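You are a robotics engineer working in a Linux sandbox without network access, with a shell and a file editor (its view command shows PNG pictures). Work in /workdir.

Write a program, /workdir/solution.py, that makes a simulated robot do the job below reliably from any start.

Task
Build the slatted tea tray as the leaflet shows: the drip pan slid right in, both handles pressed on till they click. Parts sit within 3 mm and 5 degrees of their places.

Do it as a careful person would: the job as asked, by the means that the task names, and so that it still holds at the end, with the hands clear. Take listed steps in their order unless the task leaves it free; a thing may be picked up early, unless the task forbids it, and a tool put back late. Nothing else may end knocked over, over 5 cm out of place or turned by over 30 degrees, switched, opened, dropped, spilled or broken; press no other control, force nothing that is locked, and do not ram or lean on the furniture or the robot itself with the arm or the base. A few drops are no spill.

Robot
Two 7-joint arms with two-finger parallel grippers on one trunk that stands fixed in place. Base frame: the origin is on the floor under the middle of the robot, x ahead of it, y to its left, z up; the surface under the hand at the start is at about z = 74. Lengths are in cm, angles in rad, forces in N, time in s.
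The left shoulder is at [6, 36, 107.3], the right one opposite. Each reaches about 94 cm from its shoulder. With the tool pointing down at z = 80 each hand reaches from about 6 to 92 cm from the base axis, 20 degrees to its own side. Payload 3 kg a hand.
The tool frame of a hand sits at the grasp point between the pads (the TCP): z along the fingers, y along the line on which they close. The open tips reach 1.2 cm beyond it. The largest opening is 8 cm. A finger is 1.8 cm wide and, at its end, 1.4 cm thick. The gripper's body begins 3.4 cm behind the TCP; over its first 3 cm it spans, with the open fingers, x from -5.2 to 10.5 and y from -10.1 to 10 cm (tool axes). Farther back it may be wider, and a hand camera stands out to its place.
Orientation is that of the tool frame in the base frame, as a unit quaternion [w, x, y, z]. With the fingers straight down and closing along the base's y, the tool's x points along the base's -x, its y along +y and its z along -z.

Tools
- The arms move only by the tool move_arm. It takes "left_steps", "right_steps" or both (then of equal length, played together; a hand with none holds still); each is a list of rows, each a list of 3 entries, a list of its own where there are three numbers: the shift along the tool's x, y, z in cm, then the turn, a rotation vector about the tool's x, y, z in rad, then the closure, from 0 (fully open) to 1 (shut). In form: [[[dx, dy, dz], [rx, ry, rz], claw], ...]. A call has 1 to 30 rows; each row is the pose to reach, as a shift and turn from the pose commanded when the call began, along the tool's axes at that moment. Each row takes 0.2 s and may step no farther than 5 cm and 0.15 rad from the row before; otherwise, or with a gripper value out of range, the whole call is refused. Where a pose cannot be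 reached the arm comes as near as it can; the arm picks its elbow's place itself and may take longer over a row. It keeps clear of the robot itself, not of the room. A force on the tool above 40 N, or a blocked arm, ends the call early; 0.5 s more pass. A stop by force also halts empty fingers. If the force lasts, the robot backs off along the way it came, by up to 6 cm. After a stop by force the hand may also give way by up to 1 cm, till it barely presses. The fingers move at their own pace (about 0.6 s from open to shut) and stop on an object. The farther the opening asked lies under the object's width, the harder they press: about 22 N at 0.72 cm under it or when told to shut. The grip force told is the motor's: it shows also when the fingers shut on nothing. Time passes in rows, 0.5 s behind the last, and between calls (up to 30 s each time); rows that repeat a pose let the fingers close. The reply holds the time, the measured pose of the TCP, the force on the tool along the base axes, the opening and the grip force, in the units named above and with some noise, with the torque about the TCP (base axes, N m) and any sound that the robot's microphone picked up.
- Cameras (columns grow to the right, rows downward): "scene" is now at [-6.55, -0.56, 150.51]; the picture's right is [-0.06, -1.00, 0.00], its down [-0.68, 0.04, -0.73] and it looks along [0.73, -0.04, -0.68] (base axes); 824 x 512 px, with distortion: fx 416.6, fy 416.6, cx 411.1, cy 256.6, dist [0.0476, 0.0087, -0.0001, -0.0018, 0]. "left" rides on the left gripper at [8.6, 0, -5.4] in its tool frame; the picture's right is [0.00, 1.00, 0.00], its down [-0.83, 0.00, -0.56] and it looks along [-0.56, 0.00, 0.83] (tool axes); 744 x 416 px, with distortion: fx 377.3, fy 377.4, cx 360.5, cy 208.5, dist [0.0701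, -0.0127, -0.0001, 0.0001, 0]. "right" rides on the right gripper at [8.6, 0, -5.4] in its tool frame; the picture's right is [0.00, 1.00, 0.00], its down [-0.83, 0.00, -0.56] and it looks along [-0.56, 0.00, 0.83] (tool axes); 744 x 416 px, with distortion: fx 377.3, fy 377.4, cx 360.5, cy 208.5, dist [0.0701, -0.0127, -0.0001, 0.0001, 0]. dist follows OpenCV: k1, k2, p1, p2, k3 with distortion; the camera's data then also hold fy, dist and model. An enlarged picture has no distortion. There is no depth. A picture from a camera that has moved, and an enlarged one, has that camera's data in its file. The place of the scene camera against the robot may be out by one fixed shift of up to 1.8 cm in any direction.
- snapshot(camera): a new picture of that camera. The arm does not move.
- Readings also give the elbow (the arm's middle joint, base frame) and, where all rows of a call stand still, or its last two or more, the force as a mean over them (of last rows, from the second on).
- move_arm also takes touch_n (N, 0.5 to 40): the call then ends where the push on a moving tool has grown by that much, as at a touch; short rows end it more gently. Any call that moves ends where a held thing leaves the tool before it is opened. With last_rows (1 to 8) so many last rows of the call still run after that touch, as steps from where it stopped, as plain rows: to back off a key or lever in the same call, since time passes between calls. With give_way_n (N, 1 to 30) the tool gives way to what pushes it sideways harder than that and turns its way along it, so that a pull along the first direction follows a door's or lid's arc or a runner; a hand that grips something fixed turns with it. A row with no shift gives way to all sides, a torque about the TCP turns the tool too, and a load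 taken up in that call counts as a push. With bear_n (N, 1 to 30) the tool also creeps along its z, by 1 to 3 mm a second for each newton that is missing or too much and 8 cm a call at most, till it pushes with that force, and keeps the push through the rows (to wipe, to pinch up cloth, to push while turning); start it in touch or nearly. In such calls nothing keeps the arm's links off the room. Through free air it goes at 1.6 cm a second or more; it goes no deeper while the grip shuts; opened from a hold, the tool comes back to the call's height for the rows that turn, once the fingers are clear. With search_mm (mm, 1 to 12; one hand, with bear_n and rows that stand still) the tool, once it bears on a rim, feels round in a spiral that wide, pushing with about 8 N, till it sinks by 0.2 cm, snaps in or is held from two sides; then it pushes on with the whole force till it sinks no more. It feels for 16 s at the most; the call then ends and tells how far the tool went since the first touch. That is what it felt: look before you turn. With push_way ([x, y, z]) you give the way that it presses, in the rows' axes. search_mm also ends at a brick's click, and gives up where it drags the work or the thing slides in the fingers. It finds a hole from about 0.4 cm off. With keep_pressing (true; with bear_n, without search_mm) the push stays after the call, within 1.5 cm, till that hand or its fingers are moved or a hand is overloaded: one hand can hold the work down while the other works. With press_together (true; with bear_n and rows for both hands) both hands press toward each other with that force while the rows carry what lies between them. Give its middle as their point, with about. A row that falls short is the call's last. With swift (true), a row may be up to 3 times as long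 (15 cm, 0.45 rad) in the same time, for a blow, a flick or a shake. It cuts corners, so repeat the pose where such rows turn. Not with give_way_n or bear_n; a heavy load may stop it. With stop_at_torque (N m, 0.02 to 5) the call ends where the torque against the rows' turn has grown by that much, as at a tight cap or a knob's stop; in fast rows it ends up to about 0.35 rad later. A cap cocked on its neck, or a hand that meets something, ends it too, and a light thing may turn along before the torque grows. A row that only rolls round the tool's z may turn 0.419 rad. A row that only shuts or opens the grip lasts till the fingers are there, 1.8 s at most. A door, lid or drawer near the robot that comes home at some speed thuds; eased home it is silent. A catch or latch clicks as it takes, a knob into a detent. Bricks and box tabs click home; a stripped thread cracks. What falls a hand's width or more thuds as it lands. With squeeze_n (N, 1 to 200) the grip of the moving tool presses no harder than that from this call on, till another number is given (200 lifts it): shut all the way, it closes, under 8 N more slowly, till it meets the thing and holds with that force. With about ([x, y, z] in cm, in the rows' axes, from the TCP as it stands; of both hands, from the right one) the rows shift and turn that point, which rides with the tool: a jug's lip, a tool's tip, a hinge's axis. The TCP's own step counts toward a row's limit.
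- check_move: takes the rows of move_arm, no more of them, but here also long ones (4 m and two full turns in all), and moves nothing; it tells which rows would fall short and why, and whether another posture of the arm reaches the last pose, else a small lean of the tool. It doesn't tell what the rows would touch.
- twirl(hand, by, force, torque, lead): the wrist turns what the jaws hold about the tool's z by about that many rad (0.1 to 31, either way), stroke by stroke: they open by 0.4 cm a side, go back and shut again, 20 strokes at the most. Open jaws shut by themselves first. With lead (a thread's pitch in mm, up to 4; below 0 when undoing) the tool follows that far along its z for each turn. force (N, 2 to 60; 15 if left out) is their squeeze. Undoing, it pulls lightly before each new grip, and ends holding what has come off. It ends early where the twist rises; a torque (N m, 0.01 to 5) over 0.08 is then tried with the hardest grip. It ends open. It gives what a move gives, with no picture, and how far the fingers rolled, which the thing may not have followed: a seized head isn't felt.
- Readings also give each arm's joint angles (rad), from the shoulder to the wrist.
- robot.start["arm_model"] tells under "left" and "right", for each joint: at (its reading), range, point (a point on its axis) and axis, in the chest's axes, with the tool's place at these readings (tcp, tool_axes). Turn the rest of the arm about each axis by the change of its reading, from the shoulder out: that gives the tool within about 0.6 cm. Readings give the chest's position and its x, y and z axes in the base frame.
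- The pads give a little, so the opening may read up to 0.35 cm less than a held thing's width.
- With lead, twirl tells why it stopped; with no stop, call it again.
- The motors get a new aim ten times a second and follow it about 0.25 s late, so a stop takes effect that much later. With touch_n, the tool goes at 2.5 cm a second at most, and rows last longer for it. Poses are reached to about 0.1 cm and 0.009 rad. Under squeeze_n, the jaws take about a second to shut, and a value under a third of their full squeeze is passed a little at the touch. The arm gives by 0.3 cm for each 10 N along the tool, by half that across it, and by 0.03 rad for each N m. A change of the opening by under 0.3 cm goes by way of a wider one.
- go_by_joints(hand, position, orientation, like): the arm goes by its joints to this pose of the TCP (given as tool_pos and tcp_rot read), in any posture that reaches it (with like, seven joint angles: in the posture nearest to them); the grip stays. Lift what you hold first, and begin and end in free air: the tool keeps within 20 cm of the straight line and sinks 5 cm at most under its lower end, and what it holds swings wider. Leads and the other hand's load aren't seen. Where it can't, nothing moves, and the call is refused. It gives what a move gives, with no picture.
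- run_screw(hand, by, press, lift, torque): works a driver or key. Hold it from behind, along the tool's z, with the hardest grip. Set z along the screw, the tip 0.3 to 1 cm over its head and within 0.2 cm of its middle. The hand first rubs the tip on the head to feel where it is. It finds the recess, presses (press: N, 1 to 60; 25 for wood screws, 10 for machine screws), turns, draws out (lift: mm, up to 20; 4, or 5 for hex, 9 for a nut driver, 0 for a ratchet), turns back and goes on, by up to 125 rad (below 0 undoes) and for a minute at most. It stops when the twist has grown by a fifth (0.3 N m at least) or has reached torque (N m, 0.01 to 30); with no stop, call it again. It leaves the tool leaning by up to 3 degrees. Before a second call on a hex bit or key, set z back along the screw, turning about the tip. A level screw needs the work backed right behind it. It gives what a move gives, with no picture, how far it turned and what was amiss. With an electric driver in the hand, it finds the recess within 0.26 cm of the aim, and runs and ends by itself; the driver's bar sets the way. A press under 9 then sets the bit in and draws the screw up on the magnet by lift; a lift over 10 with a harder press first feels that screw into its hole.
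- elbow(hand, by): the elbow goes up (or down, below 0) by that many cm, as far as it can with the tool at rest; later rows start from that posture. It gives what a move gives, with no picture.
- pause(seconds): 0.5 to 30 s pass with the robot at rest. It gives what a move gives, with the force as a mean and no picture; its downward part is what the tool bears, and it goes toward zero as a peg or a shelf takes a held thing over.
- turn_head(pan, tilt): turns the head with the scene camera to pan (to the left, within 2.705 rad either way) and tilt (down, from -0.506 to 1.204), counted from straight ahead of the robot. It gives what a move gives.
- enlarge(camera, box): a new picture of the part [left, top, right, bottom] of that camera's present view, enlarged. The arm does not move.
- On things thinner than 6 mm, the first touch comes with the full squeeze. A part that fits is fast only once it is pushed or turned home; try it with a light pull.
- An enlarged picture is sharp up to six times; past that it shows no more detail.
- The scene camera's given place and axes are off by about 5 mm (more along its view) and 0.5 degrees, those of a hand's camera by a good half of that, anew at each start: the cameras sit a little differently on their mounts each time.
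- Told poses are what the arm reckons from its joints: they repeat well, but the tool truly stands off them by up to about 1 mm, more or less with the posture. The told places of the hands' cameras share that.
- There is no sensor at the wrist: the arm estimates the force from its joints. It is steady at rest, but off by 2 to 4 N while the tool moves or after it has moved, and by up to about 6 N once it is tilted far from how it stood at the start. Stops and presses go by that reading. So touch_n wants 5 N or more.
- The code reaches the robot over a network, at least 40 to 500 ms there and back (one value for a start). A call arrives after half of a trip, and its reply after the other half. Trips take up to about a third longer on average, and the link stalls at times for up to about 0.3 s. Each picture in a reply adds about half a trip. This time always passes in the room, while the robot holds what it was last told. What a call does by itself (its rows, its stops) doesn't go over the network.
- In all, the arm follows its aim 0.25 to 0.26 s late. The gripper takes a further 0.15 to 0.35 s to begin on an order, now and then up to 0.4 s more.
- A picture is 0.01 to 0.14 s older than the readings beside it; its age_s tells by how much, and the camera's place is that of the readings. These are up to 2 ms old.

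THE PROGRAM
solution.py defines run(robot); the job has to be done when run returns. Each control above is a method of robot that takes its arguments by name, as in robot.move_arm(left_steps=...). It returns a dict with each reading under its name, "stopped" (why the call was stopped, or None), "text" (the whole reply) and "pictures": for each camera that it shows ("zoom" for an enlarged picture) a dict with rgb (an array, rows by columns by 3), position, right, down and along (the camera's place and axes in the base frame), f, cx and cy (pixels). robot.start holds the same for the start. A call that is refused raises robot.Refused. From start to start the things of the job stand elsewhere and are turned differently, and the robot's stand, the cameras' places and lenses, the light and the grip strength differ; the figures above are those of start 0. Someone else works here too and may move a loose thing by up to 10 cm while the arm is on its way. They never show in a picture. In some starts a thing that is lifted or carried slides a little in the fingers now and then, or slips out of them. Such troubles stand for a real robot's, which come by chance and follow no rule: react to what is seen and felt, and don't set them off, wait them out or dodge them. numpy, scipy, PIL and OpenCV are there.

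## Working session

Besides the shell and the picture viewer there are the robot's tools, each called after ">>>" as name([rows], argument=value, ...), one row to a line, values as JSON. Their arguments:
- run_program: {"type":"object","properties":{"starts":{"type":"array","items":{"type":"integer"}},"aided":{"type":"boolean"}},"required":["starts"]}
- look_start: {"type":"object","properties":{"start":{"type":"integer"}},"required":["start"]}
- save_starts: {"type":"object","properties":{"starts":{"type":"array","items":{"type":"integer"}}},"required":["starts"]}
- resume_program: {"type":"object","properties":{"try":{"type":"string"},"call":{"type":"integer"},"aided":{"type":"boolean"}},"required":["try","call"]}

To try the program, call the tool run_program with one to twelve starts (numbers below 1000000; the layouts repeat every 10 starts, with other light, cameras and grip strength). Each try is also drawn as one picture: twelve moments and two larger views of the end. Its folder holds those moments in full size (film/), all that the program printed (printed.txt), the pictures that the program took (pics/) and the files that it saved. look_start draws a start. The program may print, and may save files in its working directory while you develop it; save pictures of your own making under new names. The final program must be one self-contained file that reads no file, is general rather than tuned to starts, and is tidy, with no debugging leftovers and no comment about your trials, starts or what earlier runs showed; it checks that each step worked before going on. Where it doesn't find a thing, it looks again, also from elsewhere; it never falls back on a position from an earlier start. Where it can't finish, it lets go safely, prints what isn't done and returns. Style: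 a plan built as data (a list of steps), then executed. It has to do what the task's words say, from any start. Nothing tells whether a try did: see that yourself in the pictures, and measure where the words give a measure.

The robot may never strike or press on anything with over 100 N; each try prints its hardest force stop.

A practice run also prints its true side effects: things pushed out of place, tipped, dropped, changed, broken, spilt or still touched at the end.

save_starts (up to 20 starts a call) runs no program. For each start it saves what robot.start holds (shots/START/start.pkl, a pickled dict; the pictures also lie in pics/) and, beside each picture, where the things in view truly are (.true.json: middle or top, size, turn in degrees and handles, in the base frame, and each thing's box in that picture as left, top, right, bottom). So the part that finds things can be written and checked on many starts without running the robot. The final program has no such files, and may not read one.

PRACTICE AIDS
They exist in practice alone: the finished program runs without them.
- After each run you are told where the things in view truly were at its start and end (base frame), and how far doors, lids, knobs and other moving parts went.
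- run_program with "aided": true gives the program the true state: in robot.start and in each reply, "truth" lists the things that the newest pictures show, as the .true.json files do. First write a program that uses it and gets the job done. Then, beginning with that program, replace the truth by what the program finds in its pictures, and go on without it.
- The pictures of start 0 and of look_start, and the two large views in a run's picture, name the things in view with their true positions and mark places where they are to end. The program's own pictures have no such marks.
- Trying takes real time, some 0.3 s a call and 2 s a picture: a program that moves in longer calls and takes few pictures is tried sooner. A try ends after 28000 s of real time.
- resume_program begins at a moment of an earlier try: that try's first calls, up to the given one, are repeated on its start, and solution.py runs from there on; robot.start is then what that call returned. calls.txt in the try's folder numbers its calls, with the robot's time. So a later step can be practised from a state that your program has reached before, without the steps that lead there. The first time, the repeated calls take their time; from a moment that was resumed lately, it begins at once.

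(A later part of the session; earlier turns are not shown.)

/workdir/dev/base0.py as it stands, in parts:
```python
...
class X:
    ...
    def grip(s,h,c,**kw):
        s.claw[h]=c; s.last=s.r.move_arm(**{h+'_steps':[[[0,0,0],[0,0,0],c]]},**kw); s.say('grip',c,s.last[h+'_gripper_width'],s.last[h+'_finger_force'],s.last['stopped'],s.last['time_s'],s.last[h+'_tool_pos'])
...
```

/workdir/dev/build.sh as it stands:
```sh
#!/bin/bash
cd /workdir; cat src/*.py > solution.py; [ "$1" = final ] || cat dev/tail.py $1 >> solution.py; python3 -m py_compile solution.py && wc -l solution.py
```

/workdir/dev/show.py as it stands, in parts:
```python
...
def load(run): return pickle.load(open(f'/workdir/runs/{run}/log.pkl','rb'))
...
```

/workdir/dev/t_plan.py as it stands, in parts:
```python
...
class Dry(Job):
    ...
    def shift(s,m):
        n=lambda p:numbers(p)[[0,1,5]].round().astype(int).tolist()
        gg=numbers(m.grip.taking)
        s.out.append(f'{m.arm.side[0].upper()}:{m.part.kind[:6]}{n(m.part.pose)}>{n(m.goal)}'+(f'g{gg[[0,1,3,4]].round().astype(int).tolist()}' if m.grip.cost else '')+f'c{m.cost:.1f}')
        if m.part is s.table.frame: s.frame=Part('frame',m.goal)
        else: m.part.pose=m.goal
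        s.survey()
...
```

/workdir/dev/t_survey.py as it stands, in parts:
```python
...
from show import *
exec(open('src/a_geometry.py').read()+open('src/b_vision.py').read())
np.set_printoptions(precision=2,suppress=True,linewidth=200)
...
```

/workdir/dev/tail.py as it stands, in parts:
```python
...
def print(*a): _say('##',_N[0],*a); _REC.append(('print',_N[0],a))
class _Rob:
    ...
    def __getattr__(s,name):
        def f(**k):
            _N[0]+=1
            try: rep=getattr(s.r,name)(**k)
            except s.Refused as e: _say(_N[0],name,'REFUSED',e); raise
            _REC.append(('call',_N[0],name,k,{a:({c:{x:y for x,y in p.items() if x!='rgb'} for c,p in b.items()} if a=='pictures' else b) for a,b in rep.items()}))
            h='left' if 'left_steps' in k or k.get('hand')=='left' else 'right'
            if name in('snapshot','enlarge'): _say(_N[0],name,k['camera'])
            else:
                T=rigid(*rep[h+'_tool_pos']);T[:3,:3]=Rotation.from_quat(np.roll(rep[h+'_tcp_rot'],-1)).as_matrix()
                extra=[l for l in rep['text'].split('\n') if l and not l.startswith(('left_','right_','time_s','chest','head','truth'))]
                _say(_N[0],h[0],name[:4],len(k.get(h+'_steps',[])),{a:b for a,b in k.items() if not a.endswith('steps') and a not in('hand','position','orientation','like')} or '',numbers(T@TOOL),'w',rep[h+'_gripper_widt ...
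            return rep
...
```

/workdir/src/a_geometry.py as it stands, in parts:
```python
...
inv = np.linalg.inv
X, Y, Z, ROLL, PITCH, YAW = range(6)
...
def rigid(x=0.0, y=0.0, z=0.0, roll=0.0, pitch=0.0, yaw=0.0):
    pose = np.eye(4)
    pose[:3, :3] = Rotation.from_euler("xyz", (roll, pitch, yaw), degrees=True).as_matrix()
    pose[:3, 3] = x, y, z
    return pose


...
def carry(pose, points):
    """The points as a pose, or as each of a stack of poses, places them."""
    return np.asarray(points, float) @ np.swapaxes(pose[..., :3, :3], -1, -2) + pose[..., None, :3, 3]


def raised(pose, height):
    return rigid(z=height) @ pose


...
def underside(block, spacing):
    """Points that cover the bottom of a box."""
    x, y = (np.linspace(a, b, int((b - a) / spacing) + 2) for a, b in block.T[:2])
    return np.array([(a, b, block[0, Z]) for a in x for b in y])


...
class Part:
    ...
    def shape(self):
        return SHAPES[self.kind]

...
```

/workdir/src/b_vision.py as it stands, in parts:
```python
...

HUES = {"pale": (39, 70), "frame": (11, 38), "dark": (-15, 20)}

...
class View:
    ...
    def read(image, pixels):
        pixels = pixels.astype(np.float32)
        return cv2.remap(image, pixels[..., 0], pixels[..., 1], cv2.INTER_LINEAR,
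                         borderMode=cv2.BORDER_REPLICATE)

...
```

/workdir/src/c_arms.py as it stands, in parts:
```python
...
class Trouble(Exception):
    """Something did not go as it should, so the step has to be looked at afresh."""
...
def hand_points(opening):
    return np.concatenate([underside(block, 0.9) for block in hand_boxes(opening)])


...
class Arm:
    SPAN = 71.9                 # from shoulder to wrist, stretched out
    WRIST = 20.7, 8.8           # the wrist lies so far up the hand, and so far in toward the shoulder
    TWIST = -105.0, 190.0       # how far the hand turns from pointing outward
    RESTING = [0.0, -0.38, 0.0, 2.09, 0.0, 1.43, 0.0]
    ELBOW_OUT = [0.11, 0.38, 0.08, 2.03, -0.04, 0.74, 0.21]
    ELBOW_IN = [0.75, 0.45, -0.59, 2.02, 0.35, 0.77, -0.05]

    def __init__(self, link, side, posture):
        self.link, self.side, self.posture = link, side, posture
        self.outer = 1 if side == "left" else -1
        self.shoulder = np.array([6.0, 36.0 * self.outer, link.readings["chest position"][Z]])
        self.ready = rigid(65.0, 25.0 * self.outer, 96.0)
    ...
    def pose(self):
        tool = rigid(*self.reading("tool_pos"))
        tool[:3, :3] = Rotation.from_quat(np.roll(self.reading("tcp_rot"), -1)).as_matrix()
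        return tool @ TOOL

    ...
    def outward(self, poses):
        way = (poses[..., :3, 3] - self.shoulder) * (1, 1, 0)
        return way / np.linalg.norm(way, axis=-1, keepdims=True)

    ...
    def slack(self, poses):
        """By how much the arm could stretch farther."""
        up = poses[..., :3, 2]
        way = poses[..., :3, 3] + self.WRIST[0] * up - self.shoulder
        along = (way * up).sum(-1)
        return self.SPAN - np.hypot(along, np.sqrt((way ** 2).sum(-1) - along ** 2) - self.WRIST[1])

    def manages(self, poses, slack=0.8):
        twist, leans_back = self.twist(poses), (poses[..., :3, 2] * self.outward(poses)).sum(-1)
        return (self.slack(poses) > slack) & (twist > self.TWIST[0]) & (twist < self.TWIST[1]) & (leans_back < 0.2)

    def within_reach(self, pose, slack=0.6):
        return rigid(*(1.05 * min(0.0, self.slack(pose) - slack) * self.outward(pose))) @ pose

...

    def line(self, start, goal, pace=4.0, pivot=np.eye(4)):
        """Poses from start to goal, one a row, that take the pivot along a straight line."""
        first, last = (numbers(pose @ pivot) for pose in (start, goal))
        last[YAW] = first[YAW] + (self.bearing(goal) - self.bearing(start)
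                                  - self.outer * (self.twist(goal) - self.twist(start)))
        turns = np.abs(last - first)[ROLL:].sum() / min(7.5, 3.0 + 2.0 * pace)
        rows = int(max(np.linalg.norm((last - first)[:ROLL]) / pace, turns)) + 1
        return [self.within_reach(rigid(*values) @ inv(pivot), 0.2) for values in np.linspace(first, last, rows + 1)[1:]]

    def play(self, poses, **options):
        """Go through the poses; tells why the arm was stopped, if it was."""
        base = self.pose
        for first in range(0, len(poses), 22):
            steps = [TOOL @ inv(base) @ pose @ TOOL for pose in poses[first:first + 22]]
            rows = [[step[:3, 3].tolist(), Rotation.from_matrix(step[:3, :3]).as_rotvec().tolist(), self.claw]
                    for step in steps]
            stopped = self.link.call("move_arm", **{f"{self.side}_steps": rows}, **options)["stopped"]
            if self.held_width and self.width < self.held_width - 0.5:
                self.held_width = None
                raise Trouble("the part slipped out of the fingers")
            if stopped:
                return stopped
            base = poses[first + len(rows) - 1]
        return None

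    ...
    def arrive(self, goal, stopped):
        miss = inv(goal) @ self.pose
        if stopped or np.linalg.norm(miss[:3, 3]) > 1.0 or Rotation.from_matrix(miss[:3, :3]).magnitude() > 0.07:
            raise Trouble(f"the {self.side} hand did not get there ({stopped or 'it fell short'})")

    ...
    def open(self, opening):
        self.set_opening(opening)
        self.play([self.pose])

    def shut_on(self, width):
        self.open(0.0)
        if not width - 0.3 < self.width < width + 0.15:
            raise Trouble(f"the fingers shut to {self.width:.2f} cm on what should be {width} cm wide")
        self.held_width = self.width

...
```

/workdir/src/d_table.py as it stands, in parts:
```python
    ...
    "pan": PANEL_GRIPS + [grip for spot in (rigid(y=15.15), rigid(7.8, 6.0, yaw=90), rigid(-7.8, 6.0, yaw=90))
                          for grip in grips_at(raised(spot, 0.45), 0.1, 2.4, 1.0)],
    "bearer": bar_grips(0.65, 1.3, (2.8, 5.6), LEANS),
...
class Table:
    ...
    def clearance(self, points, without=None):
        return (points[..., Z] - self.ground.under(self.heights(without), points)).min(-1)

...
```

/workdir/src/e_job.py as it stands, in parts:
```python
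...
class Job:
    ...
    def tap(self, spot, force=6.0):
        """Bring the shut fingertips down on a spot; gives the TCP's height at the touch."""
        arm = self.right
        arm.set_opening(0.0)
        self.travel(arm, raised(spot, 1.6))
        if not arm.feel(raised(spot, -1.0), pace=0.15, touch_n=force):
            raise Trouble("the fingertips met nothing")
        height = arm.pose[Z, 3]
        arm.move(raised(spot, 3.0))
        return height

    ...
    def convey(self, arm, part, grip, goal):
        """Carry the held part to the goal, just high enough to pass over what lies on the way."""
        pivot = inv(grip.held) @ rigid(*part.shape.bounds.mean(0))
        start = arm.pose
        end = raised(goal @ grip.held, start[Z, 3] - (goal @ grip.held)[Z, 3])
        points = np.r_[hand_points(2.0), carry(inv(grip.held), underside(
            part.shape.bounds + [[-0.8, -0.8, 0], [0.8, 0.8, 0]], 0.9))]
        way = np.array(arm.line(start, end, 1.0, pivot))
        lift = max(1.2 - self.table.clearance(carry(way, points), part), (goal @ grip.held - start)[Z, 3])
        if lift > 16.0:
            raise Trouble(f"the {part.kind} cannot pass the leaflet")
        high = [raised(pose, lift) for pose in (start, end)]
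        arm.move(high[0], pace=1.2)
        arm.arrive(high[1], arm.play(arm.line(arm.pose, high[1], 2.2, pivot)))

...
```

```bash
cd /workdir && python3 - <<'EOF'
import re
def sub(f,a,b,n=1):
    s=open(f).read(); assert s.count(a)>=1,(f,a); open(f,'w').write(s.replace(a,b) if n==0 else s.replace(a,b,n))
sub('src/b_vision.py','"frame": (11, 38)','"frame": (-10, 38)')
sub('src/e_job.py','self.table.clearance(carry(way, points), part), (goal','self.table.clearance(carry(way, points), part).min(), (goal')
sub('src/d_table.py','raised(spot, 0.45), 0.1, 2.4, 1.0','raised(spot, 0.45), 0.3, 2.4, 1.0')
sub('src/c_arms.py','self.width < self.held_width - 0.5','self.width < self.held_width - min(0.5, self.held_width / 2)')
sub('src/c_arms.py','if not width - 0.3 < self.width','if not max(width - 0.3, width / 2) < self.width')
sub('src/e_job.py','''        height = arm.pose[Z, 3]
''','''        arm.play([arm.pose] * 3, bear_n=force)
        height = arm.pose[Z, 3]
''')
sub('dev/tail.py',"'chest','head','truth'))","'chest','head','truth','right joints allow','left joints allow'))")
EOF
cat dev/t_survey.py; timeout 550 python3 dev/t_survey.py 2>&1 | tail -15; dev/build.sh
```

```text
import sys,time; sys.path.insert(0,'dev')
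from show import *
exec(open('src/a_geometry.py').read()+open('src/b_vision.py').read())
np.set_printoptions(precision=2,suppress=True,linewidth=200)
N={'tea tray frame':'frame','drip pan':'pan','notched bearer':'bearer','tray handle':'handle'}
def true_parts(tr):
    o=[]
    for t in tr:
        k=N.get(t['name'],t['name'])
        if k not in SHAPES: continue
        T=rigid(t['centre'][0],t['centre'][1],t['foot_top_z'][0],yaw=t['yaw']+(90 if 'slat' in k or k=='handle' else 0))
        o.append(Part(k,T@rigid(y=-6.3) if k=='pan' else T))
    return o
def overlay(rgb,view,parts):
    im=np.ascontiguousarray(rgb[:,:,::-1])
    for p in parts:
        for u,v in np.round(Edges(view,p.shape,inv(view.pose)@p.pose,[q.solid() for q in parts if q is not p]).pixels).astype(int): im[v,u]=(0,255,0)
    return im
if __name__=='__main__':
  ims=[]
  for s in range(10):
    L={t:p for t,p,_ in load(f'004_start{s}')};tr=true_parts(L['truth']);t0=time.time()
    v=View(L['table']);g=Ground(v,74.);f,lk=max([either_way(v,Part('frame',p),2.) for p in guess_frame(g)],key=lambda f:f[1].score);t1=time.time()
    F=tr[0].pose
    sh=F[:3,3]-f.pose[:3,3];base=rigid(*sh)@v.told
    F=rigid(*F[:3,3],yaw=heading(F)+wrap(2*(heading(f.pose)-heading(F)))/2)
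    x=adjust([v],f.shape,lambda v,x:inv(rigid(*x)@base)@F,[1.5,1,1.5]);v.pose=rigid(*x)@base
    P=find_loose(g,{'pan':1,'bearer':2,'dark slat':3,'pale slat':3,'handle':2},[Part('frame',F)])
    er=[];sc=[]
    for p in P:
        q=min([q for q in tr if q.kind==p.kind],key=lambda q:apart(q.pose,p.pose));d=wrap(heading(q.pose)-heading(p.pose))
        er.append((apart(q.pose,p.pose),abs(d if p.kind=='pan' else wrap(2*d)/2)));sc.append(likeness(v,p.shape,p.pose).score)
    print(s,'frame',numbers(inv(tr[0].pose)@f.pose)[[0,1,5]],round(lk.score,2),round(likeness(v,f.shape,F).score,2),x+sh,len(P),np.max(er,0),np.round(sc,2),[round(likeness(v,p.shape,p.pose).score,2) for p in P if p.kind=='pan'],round(t1-t0,1),round(time.time()-t1,1))
    im=overlay(L['table']['rgb'],v,P+[Part('frame',F)])
    for tp in g.top_and_leaflet(P+[Part('frame',F)]):
        c=hull(np.c_[g.x[tp],g.y[tp]]);cv2.polylines(im,[v.pixels(np.c_[c,np.full(len(c),74)]).astype(np.int32)],True,(255,255,0))
    ims.append(im[60:430])
  sheet([ims[k] for k in (0,3,5,9)],2,'pics/a.png')
0 frame [ 0.65  2.46 -0.24] 0.42 0.91 [ 0.16  0.63 -2.34] 11 [0.27 0.79] [0.94 0.93 0.92 0.91 0.91 0.91 0.91 0.9  0.88 0.96 0.94] [np.float64(0.91)] 1.2 3.7
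1 frame [ 0.24  0.71 -0.47] 0.91 0.91 [-0.41  0.37 -0.2 ] 11 [0.2  0.65] [0.96 0.96 0.94 0.92 0.92 0.91 0.87 0.85 0.8  0.95 0.85] [np.float64(0.96)] 1.2 3.5
2 frame [-0.32  1.88 -0.86] 0.84 0.77 [-0.23  0.42 -1.39] 11 [0.31 1.  ] [0.96 0.93 0.92 0.91 0.89 0.87 0.87 0.86 0.79 0.97 0.87] [np.float64(0.96)] 1.1 3.3
3 frame [ 0.07  2.54 -0.13] 0.62 0.91 [-0.68 -0.82 -1.63] 11 [0.38 1.02] [0.95 0.92 0.9  0.9  0.89 0.82 0.81 0.75 0.75 0.92 0.85] [np.float64(0.92)] 0.8 3.3
4 frame [ 0.38 -2.05  0.45] 0.65 0.93 [-0.54 -0.24 -1.36] 11 [0.33 0.83] [0.96 0.96 0.94 0.94 0.92 0.91 0.9  0.84 0.84 0.94 0.92] [np.float64(0.96)] 1.3 3.7
5 frame [  -2.17    1.08 -179.36] 0.49 0.95 [-0.03  0.43 -2.17] 11 [0.43 0.91] [0.98 0.95 0.95 0.94 0.94 0.94 0.92 0.91 0.88 0.97 0.96] [np.float64(0.98)] 1.2 3.6
6 frame [0.04 0.16 0.57] 0.87 0.91 [ 0.66 -0.11 -0.74] 11 [0.64 0.77] [0.96 0.92 0.91 0.9  0.9  0.9  0.88 0.86 0.85 0.95 0.86] [np.float64(0.96)] 1.0 3.6
7 frame [-0.27  1.33 -0.69] 0.89 0.9 [-0.66 -0.34 -0.59] 11 [0.28 0.64] [0.94 0.92 0.91 0.91 0.91 0.89 0.85 0.85 0.75 0.98 0.93] [np.float64(0.92)] 1.3 3.6
8 frame [0.62 0.44 0.51] 0.91 0.91 [-0.17  0.6  -0.22] 11 [0.45 1.46] [0.93 0.91 0.91 0.89 0.89 0.88 0.87 0.84 0.84 0.95 0.9 ] [np.float64(0.87)] 1.2 3.8
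9 frame [-0.55 -1.03 -0.55] 0.88 0.91 [-0.13  0.27 -0.85] 11 [0.39 0.71] [0.93 0.91 0.9  0.88 0.87 0.86 0.84 0.83 0.81 0.96 0.96] [np.float64(0.83)] 1.3 3.7
1327 solution.py
```

>>> run_program(starts=[0,1,4,6])

```text
start 0: the program ran to its end; ended at 75 s after 33 calls; force stops 0; side effects: flush door leaf is still touched; tt pan is still touched; picture: runs/008_start0/film.png
truly, at the start (base frame, cm): tea tray frame middle [81.6, -9.5, 77.1], turned -89.0 degrees; drip pan middle [80.8, -42.9, 75.3], turned 93.0 degrees; notched bearer middle [61.2, -31.4, 74.9], turned -93.0 degrees; notched bearer middle [77.8, -28.1, 74.9], turned 168.0 degrees; dark slat middle [82.3, 5.6, 74.8], turned -85.0 degrees; pale slat middle [67.1, 8.2, 74.8], turned 90.0 degrees; dark slat middle [82.8, 14.5, 74.8], turned 97.0 degrees; pale slat middle [69.9, 21.9, 74.8], turned 172.0 degrees; dark slat middle [82.7, 19.4, 74.8], turned 79.0 degrees; pale slat middle [61.2, 24.6, 74.8], turned 37.0 degrees; tray handle middle [58.1, -1.9, 75.5], turned 17.0 degrees; tray handle middle [66.4, -7.7, 75.5], turned -48.0 degrees; needle case middle [58.0, 45.5, 72.9], turned -85.0 degrees; wax tin middle [66.0, 46.5, 73.0], turned -90.0 degrees; reel middle [75.0, 47.0, 73.2], turned -90.0 degrees; kit box inner wall middle [66.0, 56.9, 72.1], turned to -0.0 degrees (shut 90.0, open 0.0)
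truly, at the end (base frame, cm): tea tray frame middle [81.6, -9.5, 77.1], turned -89.0 degrees; drip pan middle [80.1, -43.2, 78.3], turned 163.0 degrees; notched bearer middle [61.2, -31.4, 74.9], turned -93.0 degrees; notched bearer middle [77.8, -28.1, 74.9], turned 168.0 degrees; dark slat middle [82.3, 5.6, 74.8], turned -85.0 degrees; pale slat middle [67.1, 8.2, 74.8], turned 90.0 degrees; dark slat middle [82.8, 14.5, 74.8], turned 97.0 degrees; pale slat middle [69.9, 21.9, 74.8], turned 172.0 degrees; dark slat middle [82.7, 19.4, 74.8], turned 79.0 degrees; pale slat middle [61.2, 24.6, 74.8], turned 37.0 degrees; tray handle middle [58.1, -1.9, 75.5], turned 17.0 degrees; tray handle middle [66.4, -7.7, 75.5], turned -48.0 degrees
truly, parts that move: kit box inner wall turns from 90 (shut) to 0 (open) degrees: -0 at the start, -0 to -0 on the way, -0 at the end
EXC Trouble('the right hand did not get there (stopped in row 10 (right hand): the arm was blocked; the commanded pose is now the measured one)') at call 33
33 drip pan: the right hand did not get there (stopped in row 10 (right hand): the arm was blocked; the commanded pose is now the measured one)

start 1: the program ran to its end; ended at 60 s after 31 calls; force stops 0; side effects: tt frame is still touched; picture: runs/008_start1/film.png
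truly, at the start (base frame, cm): tea tray frame middle [80.4, -7.0, 77.1], turned -102.0 degrees; drip pan middle [81.4, -36.2, 75.3], turned -100.0 degrees; notched bearer middle [58.9, -23.8, 74.9], turned 88.0 degrees; notched bearer middle [64.2, -35.6, 74.9], turned 100.0 degrees; dark slat middle [84.1, 7.9, 74.8], turned -96.0 degrees; pale slat middle [64.8, 8.9, 74.8], turned -87.0 degrees; dark slat middle [83.3, 12.7, 74.8], turned -101.0 degrees; pale slat middle [69.0, 20.1, 74.8], turned -93.0 degrees; dark slat middle [92.9, 20.5, 74.8], turned -106.0 degrees; pale slat middle [77.0, 26.2, 74.8], turned 66.0 degrees; tray handle middle [61.3, 2.3, 75.5], turned -70.0 degrees; tray handle middle [63.0, -7.6, 75.5], turned -23.0 degrees; needle case middle [58.0, 45.5, 72.9], turned -85.0 degrees; wax tin middle [66.0, 46.5, 73.0], turned -90.0 degrees
truly, at the end (base frame, cm): tea tray frame middle [80.5, -7.0, 77.1], turned -102.0 degrees; drip pan middle [81.4, -36.2, 75.3], turned -100.0 degrees; notched bearer middle [58.9, -23.8, 74.9], turned 88.0 degrees; notched bearer middle [64.2, -35.6, 74.9], turned 100.0 degrees; dark slat middle [84.1, 7.9, 74.8], turned -96.0 degrees; pale slat middle [64.8, 8.9, 74.8], turned -87.0 degrees; dark slat middle [83.3, 12.7, 74.8], turned -101.0 degrees; pale slat middle [69.0, 20.1, 74.8], turned -93.0 degrees; dark slat middle [92.9, 20.5, 74.8], turned -106.0 degrees; pale slat middle [77.0, 26.2, 74.8], turned 66.0 degrees; tray handle middle [61.3, 2.3, 75.5], turned -70.0 degrees; tray handle middle [63.0, -7.6, 75.5], turned -23.0 degrees; tray leaflet middle [104.1, -10.3, 87.3], turned -90.0 degrees
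EXC Trouble('the frame cannot pass the leaflet') at call 31
31 drip pan: the frame cannot pass the leaflet

start 4: the program ran to its end; ended at 64 s after 31 calls; force stops 0; side effects: tt frame is still touched; picture: runs/008_start4/film.png
truly, at the start (base frame, cm): tea tray frame middle [80.1, -10.1, 77.1], turned 78.0 degrees; drip pan middle [83.4, -39.3, 75.3], turned -88.0 degrees; notched bearer middle [59.4, -34.8, 74.9], turned -77.0 degrees; notched bearer middle [66.4, -19.9, 74.9], turned -85.0 degrees; dark slat middle [82.7, 6.5, 74.8], turned -94.0 degrees; pale slat middle [64.5, 8.0, 74.8], turned -77.0 degrees; dark slat middle [81.7, 12.3, 74.8], turned -79.0 degrees; pale slat middle [67.9, 19.7, 74.8], turned -86.0 degrees; dark slat middle [90.2, 23.9, 74.8], turned 71.0 degrees; pale slat middle [71.4, 25.3, 74.8], turned -105.0 degrees; tray handle middle [62.2, 2.3, 75.5], turned -80.0 degrees; tray handle middle [58.1, -4.2, 75.5], turned 117.0 degrees; wax tin middle [66.0, 46.5, 73.0], turned -90.0 degrees; needle case middle [58.0, 45.5, 72.9], turned -85.0 degrees; reel middle [75.0, 47.0, 73.2], turned -90.0 degrees
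truly, at the end (base frame, cm): tea tray frame middle [80.0, -10.1, 77.1], turned 78.0 degrees; drip pan middle [83.4, -39.3, 75.3], turned -88.0 degrees; notched bearer middle [59.4, -34.8, 74.9], turned -77.0 degrees; notched bearer middle [66.4, -19.9, 74.9], turned -85.0 degrees; dark slat middle [82.7, 6.5, 74.8], turned -94.0 degrees; pale slat middle [64.5, 8.0, 74.8], turned -77.0 degrees; dark slat middle [81.7, 12.3, 74.8], turned -79.0 degrees; pale slat middle [67.9, 19.7, 74.8], turned -86.0 degrees; dark slat middle [90.2, 23.9, 74.8], turned 71.0 degrees; pale slat middle [71.4, 25.3, 74.8], turned -105.0 degrees; tray handle middle [62.2, 2.3, 75.5], turned -80.0 degrees; tray handle middle [58.1, -4.2, 75.5], turned 117.0 degrees; tray leaflet middle [103.7, -6.1, 87.3], turned -88.0 degrees
EXC Trouble('the frame cannot pass the leaflet') at call 31
31 drip pan: the frame cannot pass the leaflet

start 6: the program ran to its end; ended at 66 s after 31 calls; force stops 0; side effects: tt frame is still touched; picture: runs/008_start6/film.png
truly, at the start (base frame, cm): tea tray frame middle [79.8, -12.4, 77.1], turned -89.0 degrees; drip pan middle [82.0, -37.0, 75.3], turned -86.0 degrees; notched bearer middle [60.5, -28.3, 74.9], turned 96.0 degrees; notched bearer middle [66.2, -19.0, 74.9], turned -95.0 degrees; dark slat middle [80.9, 10.7, 74.8], turned -61.0 degrees; pale slat middle [63.9, 5.9, 74.8], turned -74.0 degrees; dark slat middle [87.1, 19.9, 74.8], turned 87.0 degrees; pale slat middle [65.3, 11.4, 74.8], turned -98.0 degrees; dark slat middle [81.1, 30.5, 74.8], turned -158.0 degrees; pale slat middle [69.7, 21.0, 74.8], turned 129.0 degrees; tray handle middle [63.4, -1.4, 75.5], turned 52.0 degrees; tray handle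 middle [58.5, -7.8, 75.5], turned 97.0 degrees; needle case middle [58.0, 45.5, 72.9], turned -85.0 degrees; wax tin middle [66.0, 46.5, 73.0], turned -90.0 degrees; reel middle [75.0, 47.0, 73.2], turned -90.0 degrees
truly, at the end (base frame, cm): tea tray frame middle [79.8, -12.4, 77.1], turned -89.0 degrees; drip pan middle [82.0, -37.0, 75.3], turned -86.0 degrees; notched bearer middle [60.5, -28.3, 74.9], turned 96.0 degrees; notched bearer middle [66.2, -19.0, 74.9], turned -95.0 degrees; dark slat middle [80.9, 10.7, 74.8], turned -61.0 degrees; pale slat middle [63.9, 5.9, 74.8], turned -74.0 degrees; dark slat middle [87.1, 19.9, 74.8], turned 87.0 degrees; pale slat middle [65.3, 11.4, 74.8], turned -98.0 degrees; dark slat middle [81.1, 30.5, 74.8], turned -158.0 degrees; pale slat middle [69.7, 21.0, 74.8], turned 129.0 degrees; tray handle middle [63.4, -1.4, 75.5], turned 52.0 degrees; tray handle middle [58.5, -7.8, 75.5], turned 97.0 degrees; tray leaflet middle [103.8, -6.9, 87.3], turned -88.0 degrees
EXC Trouble('the frame cannot pass the leaflet') at call 31
31 drip pan: the frame cannot pass the leaflet
```

```bash
cd /workdir && tail -n +22 runs/008_start0/log.txt | cut -c1-230 | grep -v '^  File\|^    ' ; grep -h 'bearings\|^19\|^20' runs/008_start*/log.txt | cut -c1-200; python3 - <<'EOF'
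import pickle
R=pickle.load(open('/workdir/runs/008_start0/rec.pkl','rb'))
for r in R:
    if r[0]=='call' and r[1]>=26: print(r[1],r[4].get('right_joint angles'),r[4].get('right_elbow'))
EOF
```

```text
20 r move 3 {'bear_n': 6.0} [ 74.65 -15.54  80.52   0.24  -0.08  91.21] w 0.0 F [-1.8, 0.3, 7.1] t 44.3 
21 r move 1  [ 74.51 -15.41  83.17  -0.41  -0.08  91.13] w 0.0 F [0.6, 1.5, -0.4] t 45.6 
   fit 8 frame [ 81.67  -9.42  74.12   0.     0.   -88.84] [0.87 0.91 0.61] 1054
   fit 10 frame [ 81.67  -9.42  74.12   0.     0.   -88.84] [0.98 1.   0.99] 944
   fit 12 frame [ 81.67  -9.42  74.12   0.     0.   -88.84] [0.95 0.93 0.8 ] 867
   fit 14 frame [ 81.67  -9.42  74.12   0.     0.   -88.84] [0.83 0.88 0.58] 742
   fit 17 frame [ 81.67  -9.42  74.12   0.     0.   -88.84] [0.91 0.93 0.87] 1056
   bearings level 74.12 mount [ 0.09 -0.06 -0.22  0.13 -0.09 -0.08] shift [ 0.2   0.72 -2.23] frame [ 81.67  -9.42  74.12   0.     0.   -88.84]
22 r move 14  [ 65.03 -25.05  95.97   0.11  -0.11  -0.34] w 0.0 F [0.7, 1.2, -0.2] t 50.2 
23 r go_b 0  [ 50.   -37.04 122.03   0.11  -0.11   0.11] w 0.0 F [1.6, 0.9, 0.8] t 52.5 
24 snapshot scene
25 enlarge scene
   survey frame [ 81.65  -9.41 -88.99] pale s[61,25,127] pale s[70,22,81] dark s[83,14,6] bearer[61,-31,86] pale s[67,8,-1] pan[87,-43,92] bearer[78,-28,168] dark s[82,6,4] dark s[83,19,169] handle[66,-8,42] handle[58,-2,107]
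## 25 moving the pan with the right hand
26 r go_b 0  [ 65.03 -25.03  95.98   0.11   0.23   0.  ] w 0.0 F [1.5, 1.4, -0.2] t 60.5 
27 r move 14  [ 72.   -43.41  83.39  -0.32   0.33  92.43] w 2.42 F [-0.2, 0.7, 1.7] t 64.2 
28 snapshot right
   fit 28 pan [ 87.06 -42.73  74.12   0.     0.    93.01] [0.9  0.92 0.89] 101
29 r move 2  [ 71.93 -43.53  78.38   0.07  -0.25  92.92] w 2.42 F [0.3, 0.3, -0.1] t 66.3 
30 r move 5 {'touch_n': 10.0} [ 71.93 -43.48  75.74   0.07  -0.25  92.92] w 2.42 F [1.2, 1.2, -0.4] t 68.3 
31 r move 1  [ 71.93 -43.52  75.7    0.08   0.08  93.08] w 0.28 F [0.5, -0.2, 0.7] t 69.9 
32 r move 3  [ 71.9  -43.43  78.72   0.41   0.07  93.24] w 0.28 F [0.3, 1.0, -1.7] t 71.5 
33 r move 10  [ 77.77 -51.68  78.84   0.19   0.26 162.51] w 0.28 F [0.3, 1.5, -1.1] t 74.6 stopped in row 10 (right hand): the arm was blocked; the commanded pose is now the measured one the right forearm leant on something, up to
## 33 drip pan: the right hand did not get there (stopped in row 10 (right hand): the arm was blocked; the commanded pose is now the measured one)
Traceback (most recent call last):
<run_path>.Trouble: the right hand did not get there (stopped in row 10 (right hand): the arm was blocked; the commanded pose is now the measured one)

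19 r move 18 {'touch_n': 6.0} [ 74.61 -15.55  80.52   0.32  -0.17  91.21] w 0.0 F [0.1, 0.9, 0.8] t 42.7 stopped in row 14 (right hand): the force on the tool changed by as much as was asked; the comm
20 r move 3 {'bear_n': 6.0} [ 74.65 -15.54  80.52   0.24  -0.08  91.21] w 0.0 F [-1.8, 0.3, 7.1] t 44.3 
   bearings level 74.12 mount [ 0.09 -0.06 -0.22  0.13 -0.09 -0.08] shift [ 0.2   0.72 -2.23] frame [ 81.67  -9.42  74.12   0.     0.   -88.84]
19 r move 19 {'touch_n': 6.0} [ 71.95 -11.12  80.61  -0.18   0.14  77.5 ] w 0.0 F [1.0, -0.6, 0.8] t 36.3 stopped in row 14 (right hand): the force on the tool changed by as much as was asked; the com
20 r move 3 {'bear_n': 6.0} [ 71.96 -11.12  80.6   -0.09   0.07  77.34] w 0.0 F [-1.4, -1.5, 6.4] t 37.5 
   bearings level 74.20 mount [ 0.2   0.27 -0.29  0.   -0.34 -0.08] shift [-0.3   0.47  0.02] frame [  80.5    -6.9    74.2     0.      0.   -102.62]
19 r move 18 {'touch_n': 6.0} [ 71.74 -14.19  80.56  -0.23  -0.11  77.98] w 0.0 F [0.3, -0.4, -0.2] t 38.1 stopped in row 13 (right hand): the force on the tool changed by as much as was asked; the co
20 r move 3 {'bear_n': 6.0} [ 71.75 -14.18  80.55  -0.23  -0.11  77.98] w 0.0 F [-3.5, -2.0, 7.3] t 39.5 
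   bearings level 74.15 mount [-0.03 -0.14 -0.01  0.   -0.21  0.32] shift [-0.58 -0.27 -1.23] frame [ 80.05 -10.14  74.15   0.     0.    77.56]
19 r move 18 {'touch_n': 6.0} [ 72.34 -18.56  80.52   0.     0.    91.3 ] w 0.0 F [0.7, -0.7, -1.2] t 39.8 stopped in row 14 (right hand): the force on the tool changed by as much as was asked; the co
20 r move 3 {'bear_n': 6.0} [ 72.35 -18.56  80.51  -0.16   0.    91.3 ] w 0.0 F [-2.5, -1.9, 6.4] t 41.1 
   bearings level 74.11 mount [ 0.13  0.09  0.07 -0.16 -0.5   0.06] shift [ 0.6  -0.21 -0.54] frame [ 79.82 -12.51  74.11   0.     0.   -89.  ]
26 [0.757, 0.34, -0.609, 1.99, 0.253, 0.888, 0.014] [21.5, -27.82, 134.79]
27 [0.147, 0.682, -0.284, 1.752, 0.258, 0.738, -1.881] [32.1, -34.52, 126.81]
28 None None
29 [0.112, 0.778, -0.244, 1.724, 0.281, 0.675, -1.908] [33.9, -34.9, 124.22]
30 [0.098, 0.833, -0.225, 1.703, 0.288, 0.641, -1.911] [34.82, -35.0, 122.61]
31 [0.113, 0.838, -0.244, 1.703, 0.302, 0.641, -1.92] [34.91, -34.69, 122.49]
32 [0.124, 0.773, -0.257, 1.724, 0.279, 0.686, -1.908] [33.82, -34.69, 124.28]
33 [-0.19, 0.948, -0.031, 1.356, 0.03, 0.833, -3.065] [35.92, -41.99, 119.01]
```

View /workdir/runs/008_start0/film.png

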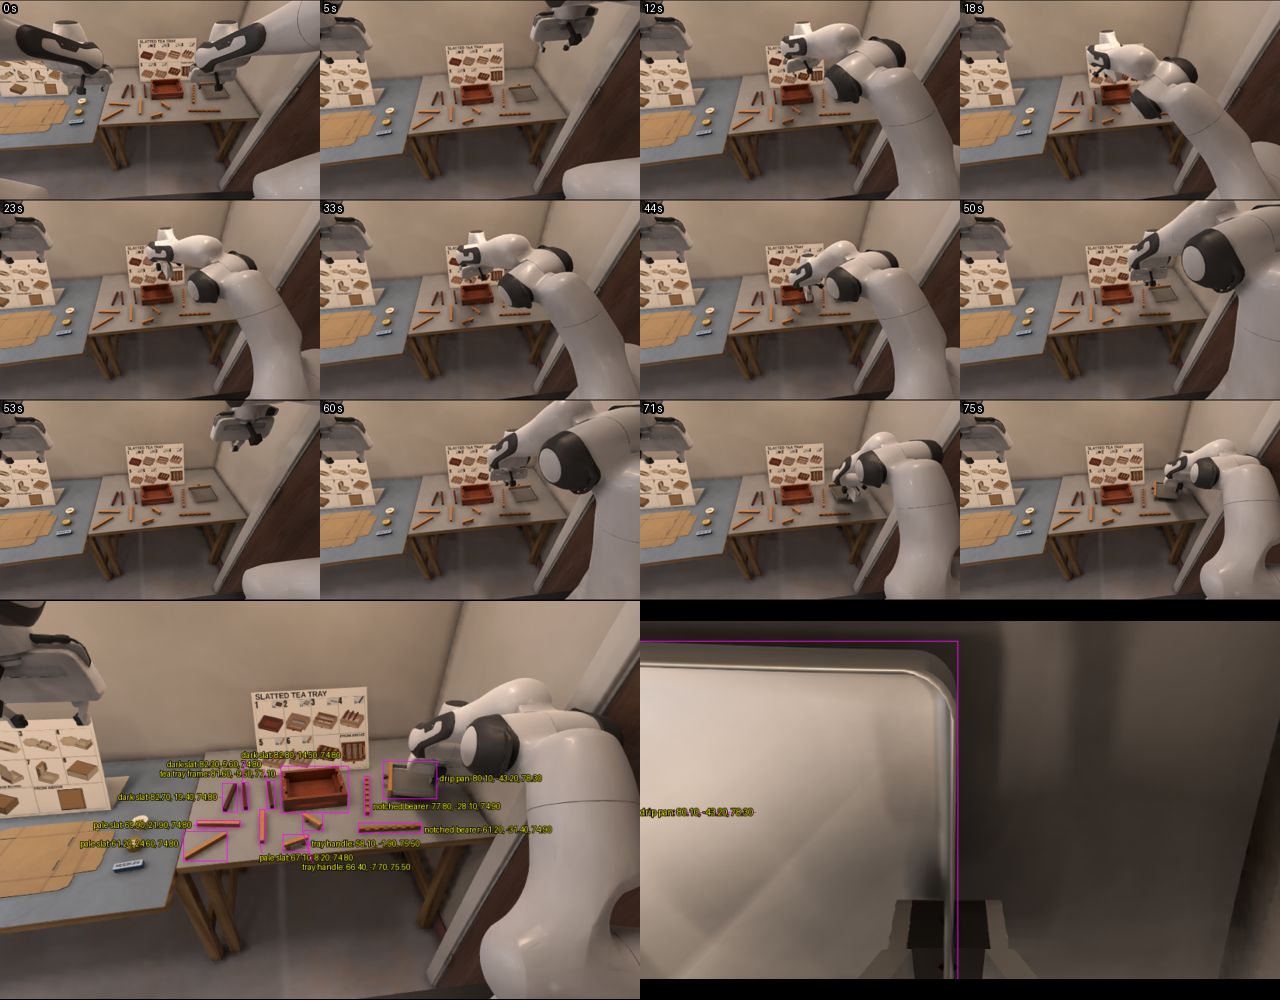

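```bash
cd /workdir && python3 - <<'EOF'
import pickle,numpy as np,glob
s=pickle.load(open(sorted(glob.glob('shots/*/start.pkl'))[0],'rb'))
print([j['range'] for j in s['arm_model']['right']['joints']] if 'joints' in s['arm_model']['right'] else s['arm_model']['right'])
R=pickle.load(open('/workdir/runs/008_start0/rec.pkl','rb'))
print([r for r in R if r[0]=='call'][-1][4]['text'][-900:])
EOF
cat dev/t_plan.py
```

```text
{'at': [0.09268, -0.12462, 0.09896, 2.39197, 0.01606, 0.87354, 0.18064], 'range': [[-2.86234, 2.86234], [-1.72788, 1.72788], [-2.86234, 2.86234], [0.10472, 3.03687], [-2.86234, 2.86234], [-0.57596, 3.12414], [-3.64774, 2.07694]], 'point': [[6.0, -36.0, 0.0], [6.0, -36.0, 0.0], [2.09, -36.36, 31.35], [10.12, -34.8, 32.38], [44.27, -28.43, 14.04], [44.27, -28.43, 14.04], [52.93, -26.84, 3.35]], 'axis': [[0.0, 0.0, 1.0], [-0.0926, 0.9957, 0.0], [-0.1238, -0.0115, 0.9922], [-0.1898, 0.9818, -0.0123], [0.7542, 0.1378, -0.6421], [-0.1796, 0.9837, 0.0001], [0.0001, 0.0001, -1.0]], 'slides': [False, False, False, False, False, False, False], 'tcp': [52.93, -26.84, -6.65], 'tool_axes': [[-1.0, 0.0, -0.0001], [0.0, 1.0, 0.0001], [0.0001, 0.0001, -1.0]]}
.0, 0.0]
left_force: [-1.1, 0.4, -1.4]
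left_moment: [-0.03, -0.07, -0.03]
left_gripper_width: 8.01
left_finger_force: 0.1
left_joint angles: [0.021, -0.377, -0.037, 2.082, -0.014, 1.435, -0.009]
left_elbow: [2.09, 36.4, 139.69]
right_tool_pos: [77.77, -51.68, 78.84]
right_tcp_rot: [0.002, 0.988, -0.152, 0.002]
right_force: [0.3, 1.5, -1.1]
right_moment: [-0.29, 0.11, 0.0]
right_gripper_width: 0.28
right_finger_force: 22.4
right_joint angles: [-0.19, 0.948, -0.031, 1.356, 0.03, 0.833, -3.065]
right_elbow: [35.92, -41.99, 119.01]
right joints allow a turn about the tool's z of: [5.585, -0.873]
the right forearm leant on something, up to 12 N
chest position: [-0.02, -0.01, 107.3]
chest axes: [[1.0, -0.0001, 0.0], [0.0001, 1.0, 0.0], [0.0, 0.0, 1.0]]
head pan, tilt: [-0.127, 0.723]
stops so far: 1
stopped in row 10 (right hand): the arm was blocked; the commanded pose is now the measured one
import sys,time; sys.path.insert(0,'dev')
from t_survey import true_parts,load,sheet
import glob,pickle
for f in sorted(glob.glob('src/*.py')): exec(open(f).read())
np.set_printoptions(precision=1,suppress=True,linewidth=200)
class R: Refused=KeyError
class Dry(Job):
    def survey(s): s.table=Table(s.g,s.top,s.leaflet,s.frame,s.fitted,s.loose)
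    def shift(s,m):
        n=lambda p:numbers(p)[[0,1,5]].round().astype(int).tolist()
        gg=numbers(m.grip.taking)
        s.out.append(f'{m.arm.side[0].upper()}:{m.part.kind[:6]}{n(m.part.pose)}>{n(m.goal)}'+(f'g{gg[[0,1,3,4]].round().astype(int).tolist()}' if m.grip.cost else '')+f'c{m.cost:.1f}')
        if m.part is s.table.frame: s.frame=Part('frame',m.goal)
        else: m.part.pose=m.goal
        s.survey()
    def rake(s,p):
        s.out.append('RAKE'); p.pose=rigid(-4,1,0)@p.pose@rigid(yaw=20); s.survey()
for k in map(int,sys.argv[1:] or range(10)):
    L={t:p for t,p,_ in load(f'004_start{k}')};tr=true_parts(L['truth']);r=R();r.start=pickle.load(open(f'shots/{k}/start.pkl','rb'))
    j=Dry(r,PLAN);v=View(L['table']);j.g=g=Ground(v,74.);j.out=[]
    f=max([either_way(v,Part('frame',p),2.) for p in guess_frame(g)],key=lambda f:f[1].score)[0];v.pose=rigid(*(tr[0].pose-f.pose)[:3,3])@v.told
    j.top,j.leaflet=g.top_and_leaflet(tr);j.frame=tr[0];j.loose=tr[1:];j.survey();t=time.time()
    try:
      for st in PLAN:
        if st.kind=='pan': j.fetch('pan');j.stand_frame([FRAME_ROOM,PAN_ROOM],j.sliding_costs)
        else: j.stand_frame([FRAME_ROOM,FINGER_ROOM],j.laying_costs)
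        p,gs=j.fetch(st.kind);j.out.append(st.kind[0].upper()+('r' if gs[0].cost else ''));j.loose.remove(p);j.done.append(st);j.survey()
    except Trouble as e: j.out.append('TROUBLE '+str(e))
    print(k,round(time.time()-t),'leaf',g.x[j.leaflet].min(),*[s.replace(' ','') for s in j.out])
if len(sys.argv)>1:
    t=j.table;print(numbers(j.frame.pose),[(p.kind,numbers(p.pose)[[0,1,5]]) for p in j.loose if p.kind in('pan','handle','bearer')])
    for g in FRONT_WALL+BACK_WALL: h=j.frame.pose@g.taking;print(j.right.slack(h),j.right.twist(h),t.clearance(carry(h,hand_points(g.opening)),j.frame))
    print(np.isfinite(j.sliding_costs(t.places(1.5,10.),True)).sum())
```

```bash
cd /workdir && cat > dev/sub.py <<'EOF'
def sub(f,a,b,n=1):
    f='/workdir/'+f; s=open(f).read(); assert s.count(a)>=1,(f,a); assert n==0 or s.count(a)==n,(f,a,s.count(a)); open(f,'w').write(s.replace(a,b))
def between(f,a,b,new):
    f='/workdir/'+f; s=open(f).read(); i=s.index(a); j=s.index(b,i+1); open(f,'w').write(s[:i]+new+s[j:])
EOF
python3 - <<'EOF'
import sys; sys.path.insert(0,'/workdir/dev')
from sub import *
sub('src/e_job.py','''        arm.play([arm.pose] * 3, bear_n=force)
''','')
between('src/c_arms.py','    def manages(','    def within_reach','''    def clears_door(self, poses):
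        """Far to the right the elbow nears the open door, the more so the farther the hand is turned."""
        return poses[..., Y, 3] > self.DOOR + 0.03 * np.maximum(self.twist(poses), 0.0)

    def manages(self, poses, slack=0.8):
        twist, leans_back = self.twist(poses), (poses[..., :3, 2] * self.outward(poses)).sum(-1)
        return ((self.slack(poses) > slack) & (twist > self.TWIST[0]) & (twist < self.TWIST[1])
                & (leans_back < 0.2) & self.clears_door(poses))

''')
sub('src/c_arms.py','''    RESTING = [''','''    DOOR = -50.0                # how far to the right the hand may go
    RESTING = [''')
sub('src/c_arms.py','''    def line(self, start, goal, pace=4.0, pivot=np.eye(4)):
        """Poses from start to goal, one a row, that take the pivot along a straight line."""''','''    def line(self, start, goal, pace=4.0, pivot=np.eye(4), bow=0.0):
        """Poses from start to goal, one a row: the pivot goes straight, or bows toward the robot."""''')
sub('src/c_arms.py','''        rows = int(max(np.linalg.norm((last - first)[:ROLL]) / pace, turns)) + 1
        return [self.within_reach(rigid(*values) @ inv(pivot), 0.2) for values in np.linspace(first, last, rows + 1)[1:]]
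''','''        rows = int(max((np.linalg.norm((last - first)[:ROLL]) + 3 * bow) / pace, turns)) + 1
        way = np.linspace(first, last, rows + 1)
        way[:, X] -= bow * np.sin(np.linspace(0, np.pi, rows + 1))
        return [self.within_reach(rigid(*values) @ inv(pivot), 0.2) for values in way[1:]]
''')
between('src/e_job.py','        pivot = inv(grip.held) @ rigid(*part','    def shift(','''        start, end = arm.pose, goal @ grip.held
        rise, end = (end - start)[Z, 3], raised(end, (start - end)[Z, 3])
        points = np.r_[hand_points(2.0), carry(inv(grip.held), underside(
            part.shape.bounds + [[-0.5, -0.5, 0], [0.5, 0.5, 0]], 0.9))]
        middle = inv(grip.held) @ rigid(*part.shape.bounds.mean(0))
        for bow, pivot in itertools.product((0.0, 4.0, 8.0, 12.0), (middle, np.eye(4))):
            way = np.array(arm.line(start, end, 1.0, pivot, bow))
            lift = max(1.2 - self.table.clearance(carry(way, points), part).min(), rise)
            if lift < 16.0 and arm.clears_door(way).all():
                arm.move(raised(start, lift), pace=1.2)
                end = raised(end, lift)
                return arm.arrive(end, arm.play(arm.line(arm.pose, end, 2.2, pivot, bow)))
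        raise Trouble(f"the {part.kind} cannot pass between the leaflet and the door")

''')
sub('dev/t_plan.py','''        if m.part is s.table.frame: s.frame''','''        s.check(m.arm,m.part,m.grip,m.goal)
        if m.part is s.table.frame: s.frame''')
sub('dev/t_plan.py','''    def rake(s,p):''','''    def check(s,arm,part,grip,goal):
        class A(Arm):
            pose=part.pose@grip.held
            def move(a,*g,**k): a.pose=g[-1]
            def play(a,p,**k): a.pose=p[-1]
            def line(a,*r):
                a.r=r; return Arm.line(a,*r)
        a=A(s.link,arm.side,None); s.convey(a,part,grip,goal)
        s.out[-1]+='|b%d%s^%.0f'%(a.r[4],'T' if np.allclose(a.r[3],np.eye(4)) else '',a.pose[2,3]-(part.pose@grip.held)[2,3])
    def rake(s,p):''')
EOF
timeout 560 python3 dev/t_plan.py 2>&1 | cut -c1-900
```

```text
0 11 leaf 95.75 R:pan[87,-43,93]>[82,-37,165]g[8,6,0,0]c1.4|b4T^6 R:handle[66,-8,42]>[68,-36,75]c0.7|b0^3 R:handle[58,-2,107]>[60,17,120]c0.7|b0^3 P R:frame[82,-10,-89]>[70,-10,170]c1.8|b0^3 Br B L:darks[83,14,-173]>[56,-30,90]g[0,0,0,-18]c2.8|b0^7 D L:darks[83,19,169]>[56,-30,90]g[0,0,0,-18]c2.9|b0^7 D L:darks[82,6,5]>[56,5,-90]g[-2,0,-9,0]c7.9|b0^6 R:darks[56,5,-90]>[60,-28,-90]g[0,0,0,10]c1.2|b0^7 D Pr Pr L:pales[70,22,-98]>[67,11,-105]c0.3|b0^1 P H H
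1 9 leaf 95.25 R:frame[80,-7,-102]>[80,-7,0]c1.4|b4^4 P R:frame[80,-7,0]>[78,-25,-80]c1.7|b4^1 Br Br L:darks[83,13,-11]>[76,-2,-15]g[-2,0,0,0]c0.8|b0^3 D L:darks[84,8,-6]>[76,-2,0]g[0,0,0,18]c1.2|b0^1 D L:darks[93,20,-16]>[76,-2,-15]g[-4,0,0,18]c2.3|b0^1 D P L:pales[69,20,-3]>[66,12,0]c0.2|b0^1 P L:pales[77,26,156]>[66,12,150]c0.4|b0^1 P H H
2 8 leaf 95.5 R:pan[81,-31,-171]>[79,-32,180]g[0,15,0,0]c1.1|b0^1 R:frame[81,-9,-111]>[80,-8,0]c1.4|b4^4 P R:frame[80,-8,0]>[79,-28,-80]c1.9|b4^2 Br Br L:darks[84,14,0]>[74,-2,60]g[-2,0,0,0]c1.0|b0^3 D L:darks[85,10,4]>[76,-2,45]g[-2,0,0,10]c1.4|b0^1 D RAKE RAKE L:darks[84,25,-72]>[74,-6,-75]g[-2,0,0,0]c1.1|b0^3 D P P L:pales[66,30,-75]>[61,18,-75]c0.2|b0^1 P H H
3 10 leaf 96.25 R:frame[81,-14,-81]>[82,-12,0]c1.4|b4^4 P R:bearer[69,-24,91]>[60,-38,105]g[0,0,0,-10]c1.4|b0^3 R:frame[82,-12,0]>[78,-22,-60]c1.7|b0^1 Br B L:darks[80,20,-63]>[73,-1,-45]c1.1|b0^3 D L:darks[82,9,157]>[73,-1,150]g[2,0,0,0]c1.2|b0^3 D L:darks[84,1,-5]>[73,0,15]g[-4,0,0,-10]c1.6|b0^1 D P P P H R:handle[65,-6,-3]>[62,-7,0]g[0,0,0,-18]c1.0|b0^1 H
4 26 leaf 96.0 R:frame[80,-10,78]>[80,-18,0]c2.1|b0^3 P R:frame[80,-18,0]>[79,-36,70]c2.8|b0^3 Br Br L:darks[82,12,11]>[74,-1,15]g[-2,0,0,0]c0.7|b0^3 D L:darks[83,6,-4]>[76,-2,0]g[0,0,0,-10]c0.7|b0^1 D L:darks[90,24,161]>[76,-2,165]g[4,0,0,-10]c1.9|b0^1 D P L:pales[68,20,4]>[66,12,0]c0.2|b0^1 P L:pales[71,25,-15]>[66,12,-15]c0.3|b0^1 P H H
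5 10 leaf 97.25 R:pan[84,-38,-162]>[80,-38,180]g[8,6,0,0]c1.2|b0^1 R:bearer[77,-30,3]>[56,16,90]g[0,0,9,0]c3.0|b0^7 R:frame[80,-16,-177]>[78,-14,-10]c1.8|b0^3 P R:frame[78,-14,-10]>[76,-22,80]c1.5|b0^4 Br B L:darks[81,14,-25]>[66,-4,-15]c1.7|b0^4 D L:darks[93,22,-21]>[56,12,-90]g[-4,0,0,-18]c3.7 TROUBLEthedarkslatcannotpassbetweentheleafletandthedoor
6 9 leaf 95.25 R:frame[80,-12,-89]>[80,-12,0]c1.4|b4^4 P R:frame[80,-12,0]>[78,-32,70]c2.2|b0^3 Br Br L:darks[81,11,29]>[74,-1,60]c0.4|b0^1 D L:darks[81,30,-68]>[73,-4,-75]c0.7|b0^3 D L:darks[87,20,177]>[76,-2,150]g[4,0,0,0]c1.4|b0^1 D P P L:pales[70,21,-141]>[64,16,-135]c0.2|b0^1 P H H
7 10 leaf 96.0 R:bearer[67,-29,-97]>[61,-26,-75]g[0,0,9,0]c1.3|b0^1 R:frame[82,-19,-93]>[80,-19,-10]c2.3|b4^4 P R:frame[80,-19,-10]>[78,-26,-70]c1.6|b0^1 Br B L:darks[80,13,70]>[61,14,60]c1.0|b0^3 D L:darks[86,3,-8]>[62,14,45]g[-2,0,0,-18]c2.7|b0^3 D R:darks[86,-3,-6]>[76,-6,-75]g[-6,0,0,-10]c2.8|b0^1 D P L:pales[71,15,-113]>[66,12,-165]c0.3|b0^1 P P Hr H
8 10 leaf 95.5 R:handle[66,-15,150]>[60,-12,135]c0.8|b0^1 R:frame[80,-14,-92]>[79,-13,-10]c1.4|b4^4 P R:frame[79,-13,-10]>[78,-28,-90]c1.6|b0^1 Br B R:darks[82,0,3]>[76,-2,30]g[0,0,0,18]c1.1|b0^1 D L:darks[77,18,133]>[74,-1,60]c0.7|b0^3 D L:darks[87,8,-22]>[76,-6,-60]g[-2,0,0,-18]c1.8|b0^1 D P P L:pales[70,20,92]>[64,16,90]c0.2|b0^1 P H H
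9 8 leaf 95.5 R:frame[80,-11,99]>[80,-18,0]c2.2|b4^3 P R:frame[80,-18,0]>[79,-28,80]c1.8|b4^3 Br B Dr L:darks[80,23,-107]>[74,-2,-105]c0.5|b0^3 D L:darks[82,11,1]>[76,-2,-45]g[-2,0,0,0]c0.9|b0^3 D P Pr L:pales[68,21,-4]>[66,12,0]c0.2|b0^1 P H H
```

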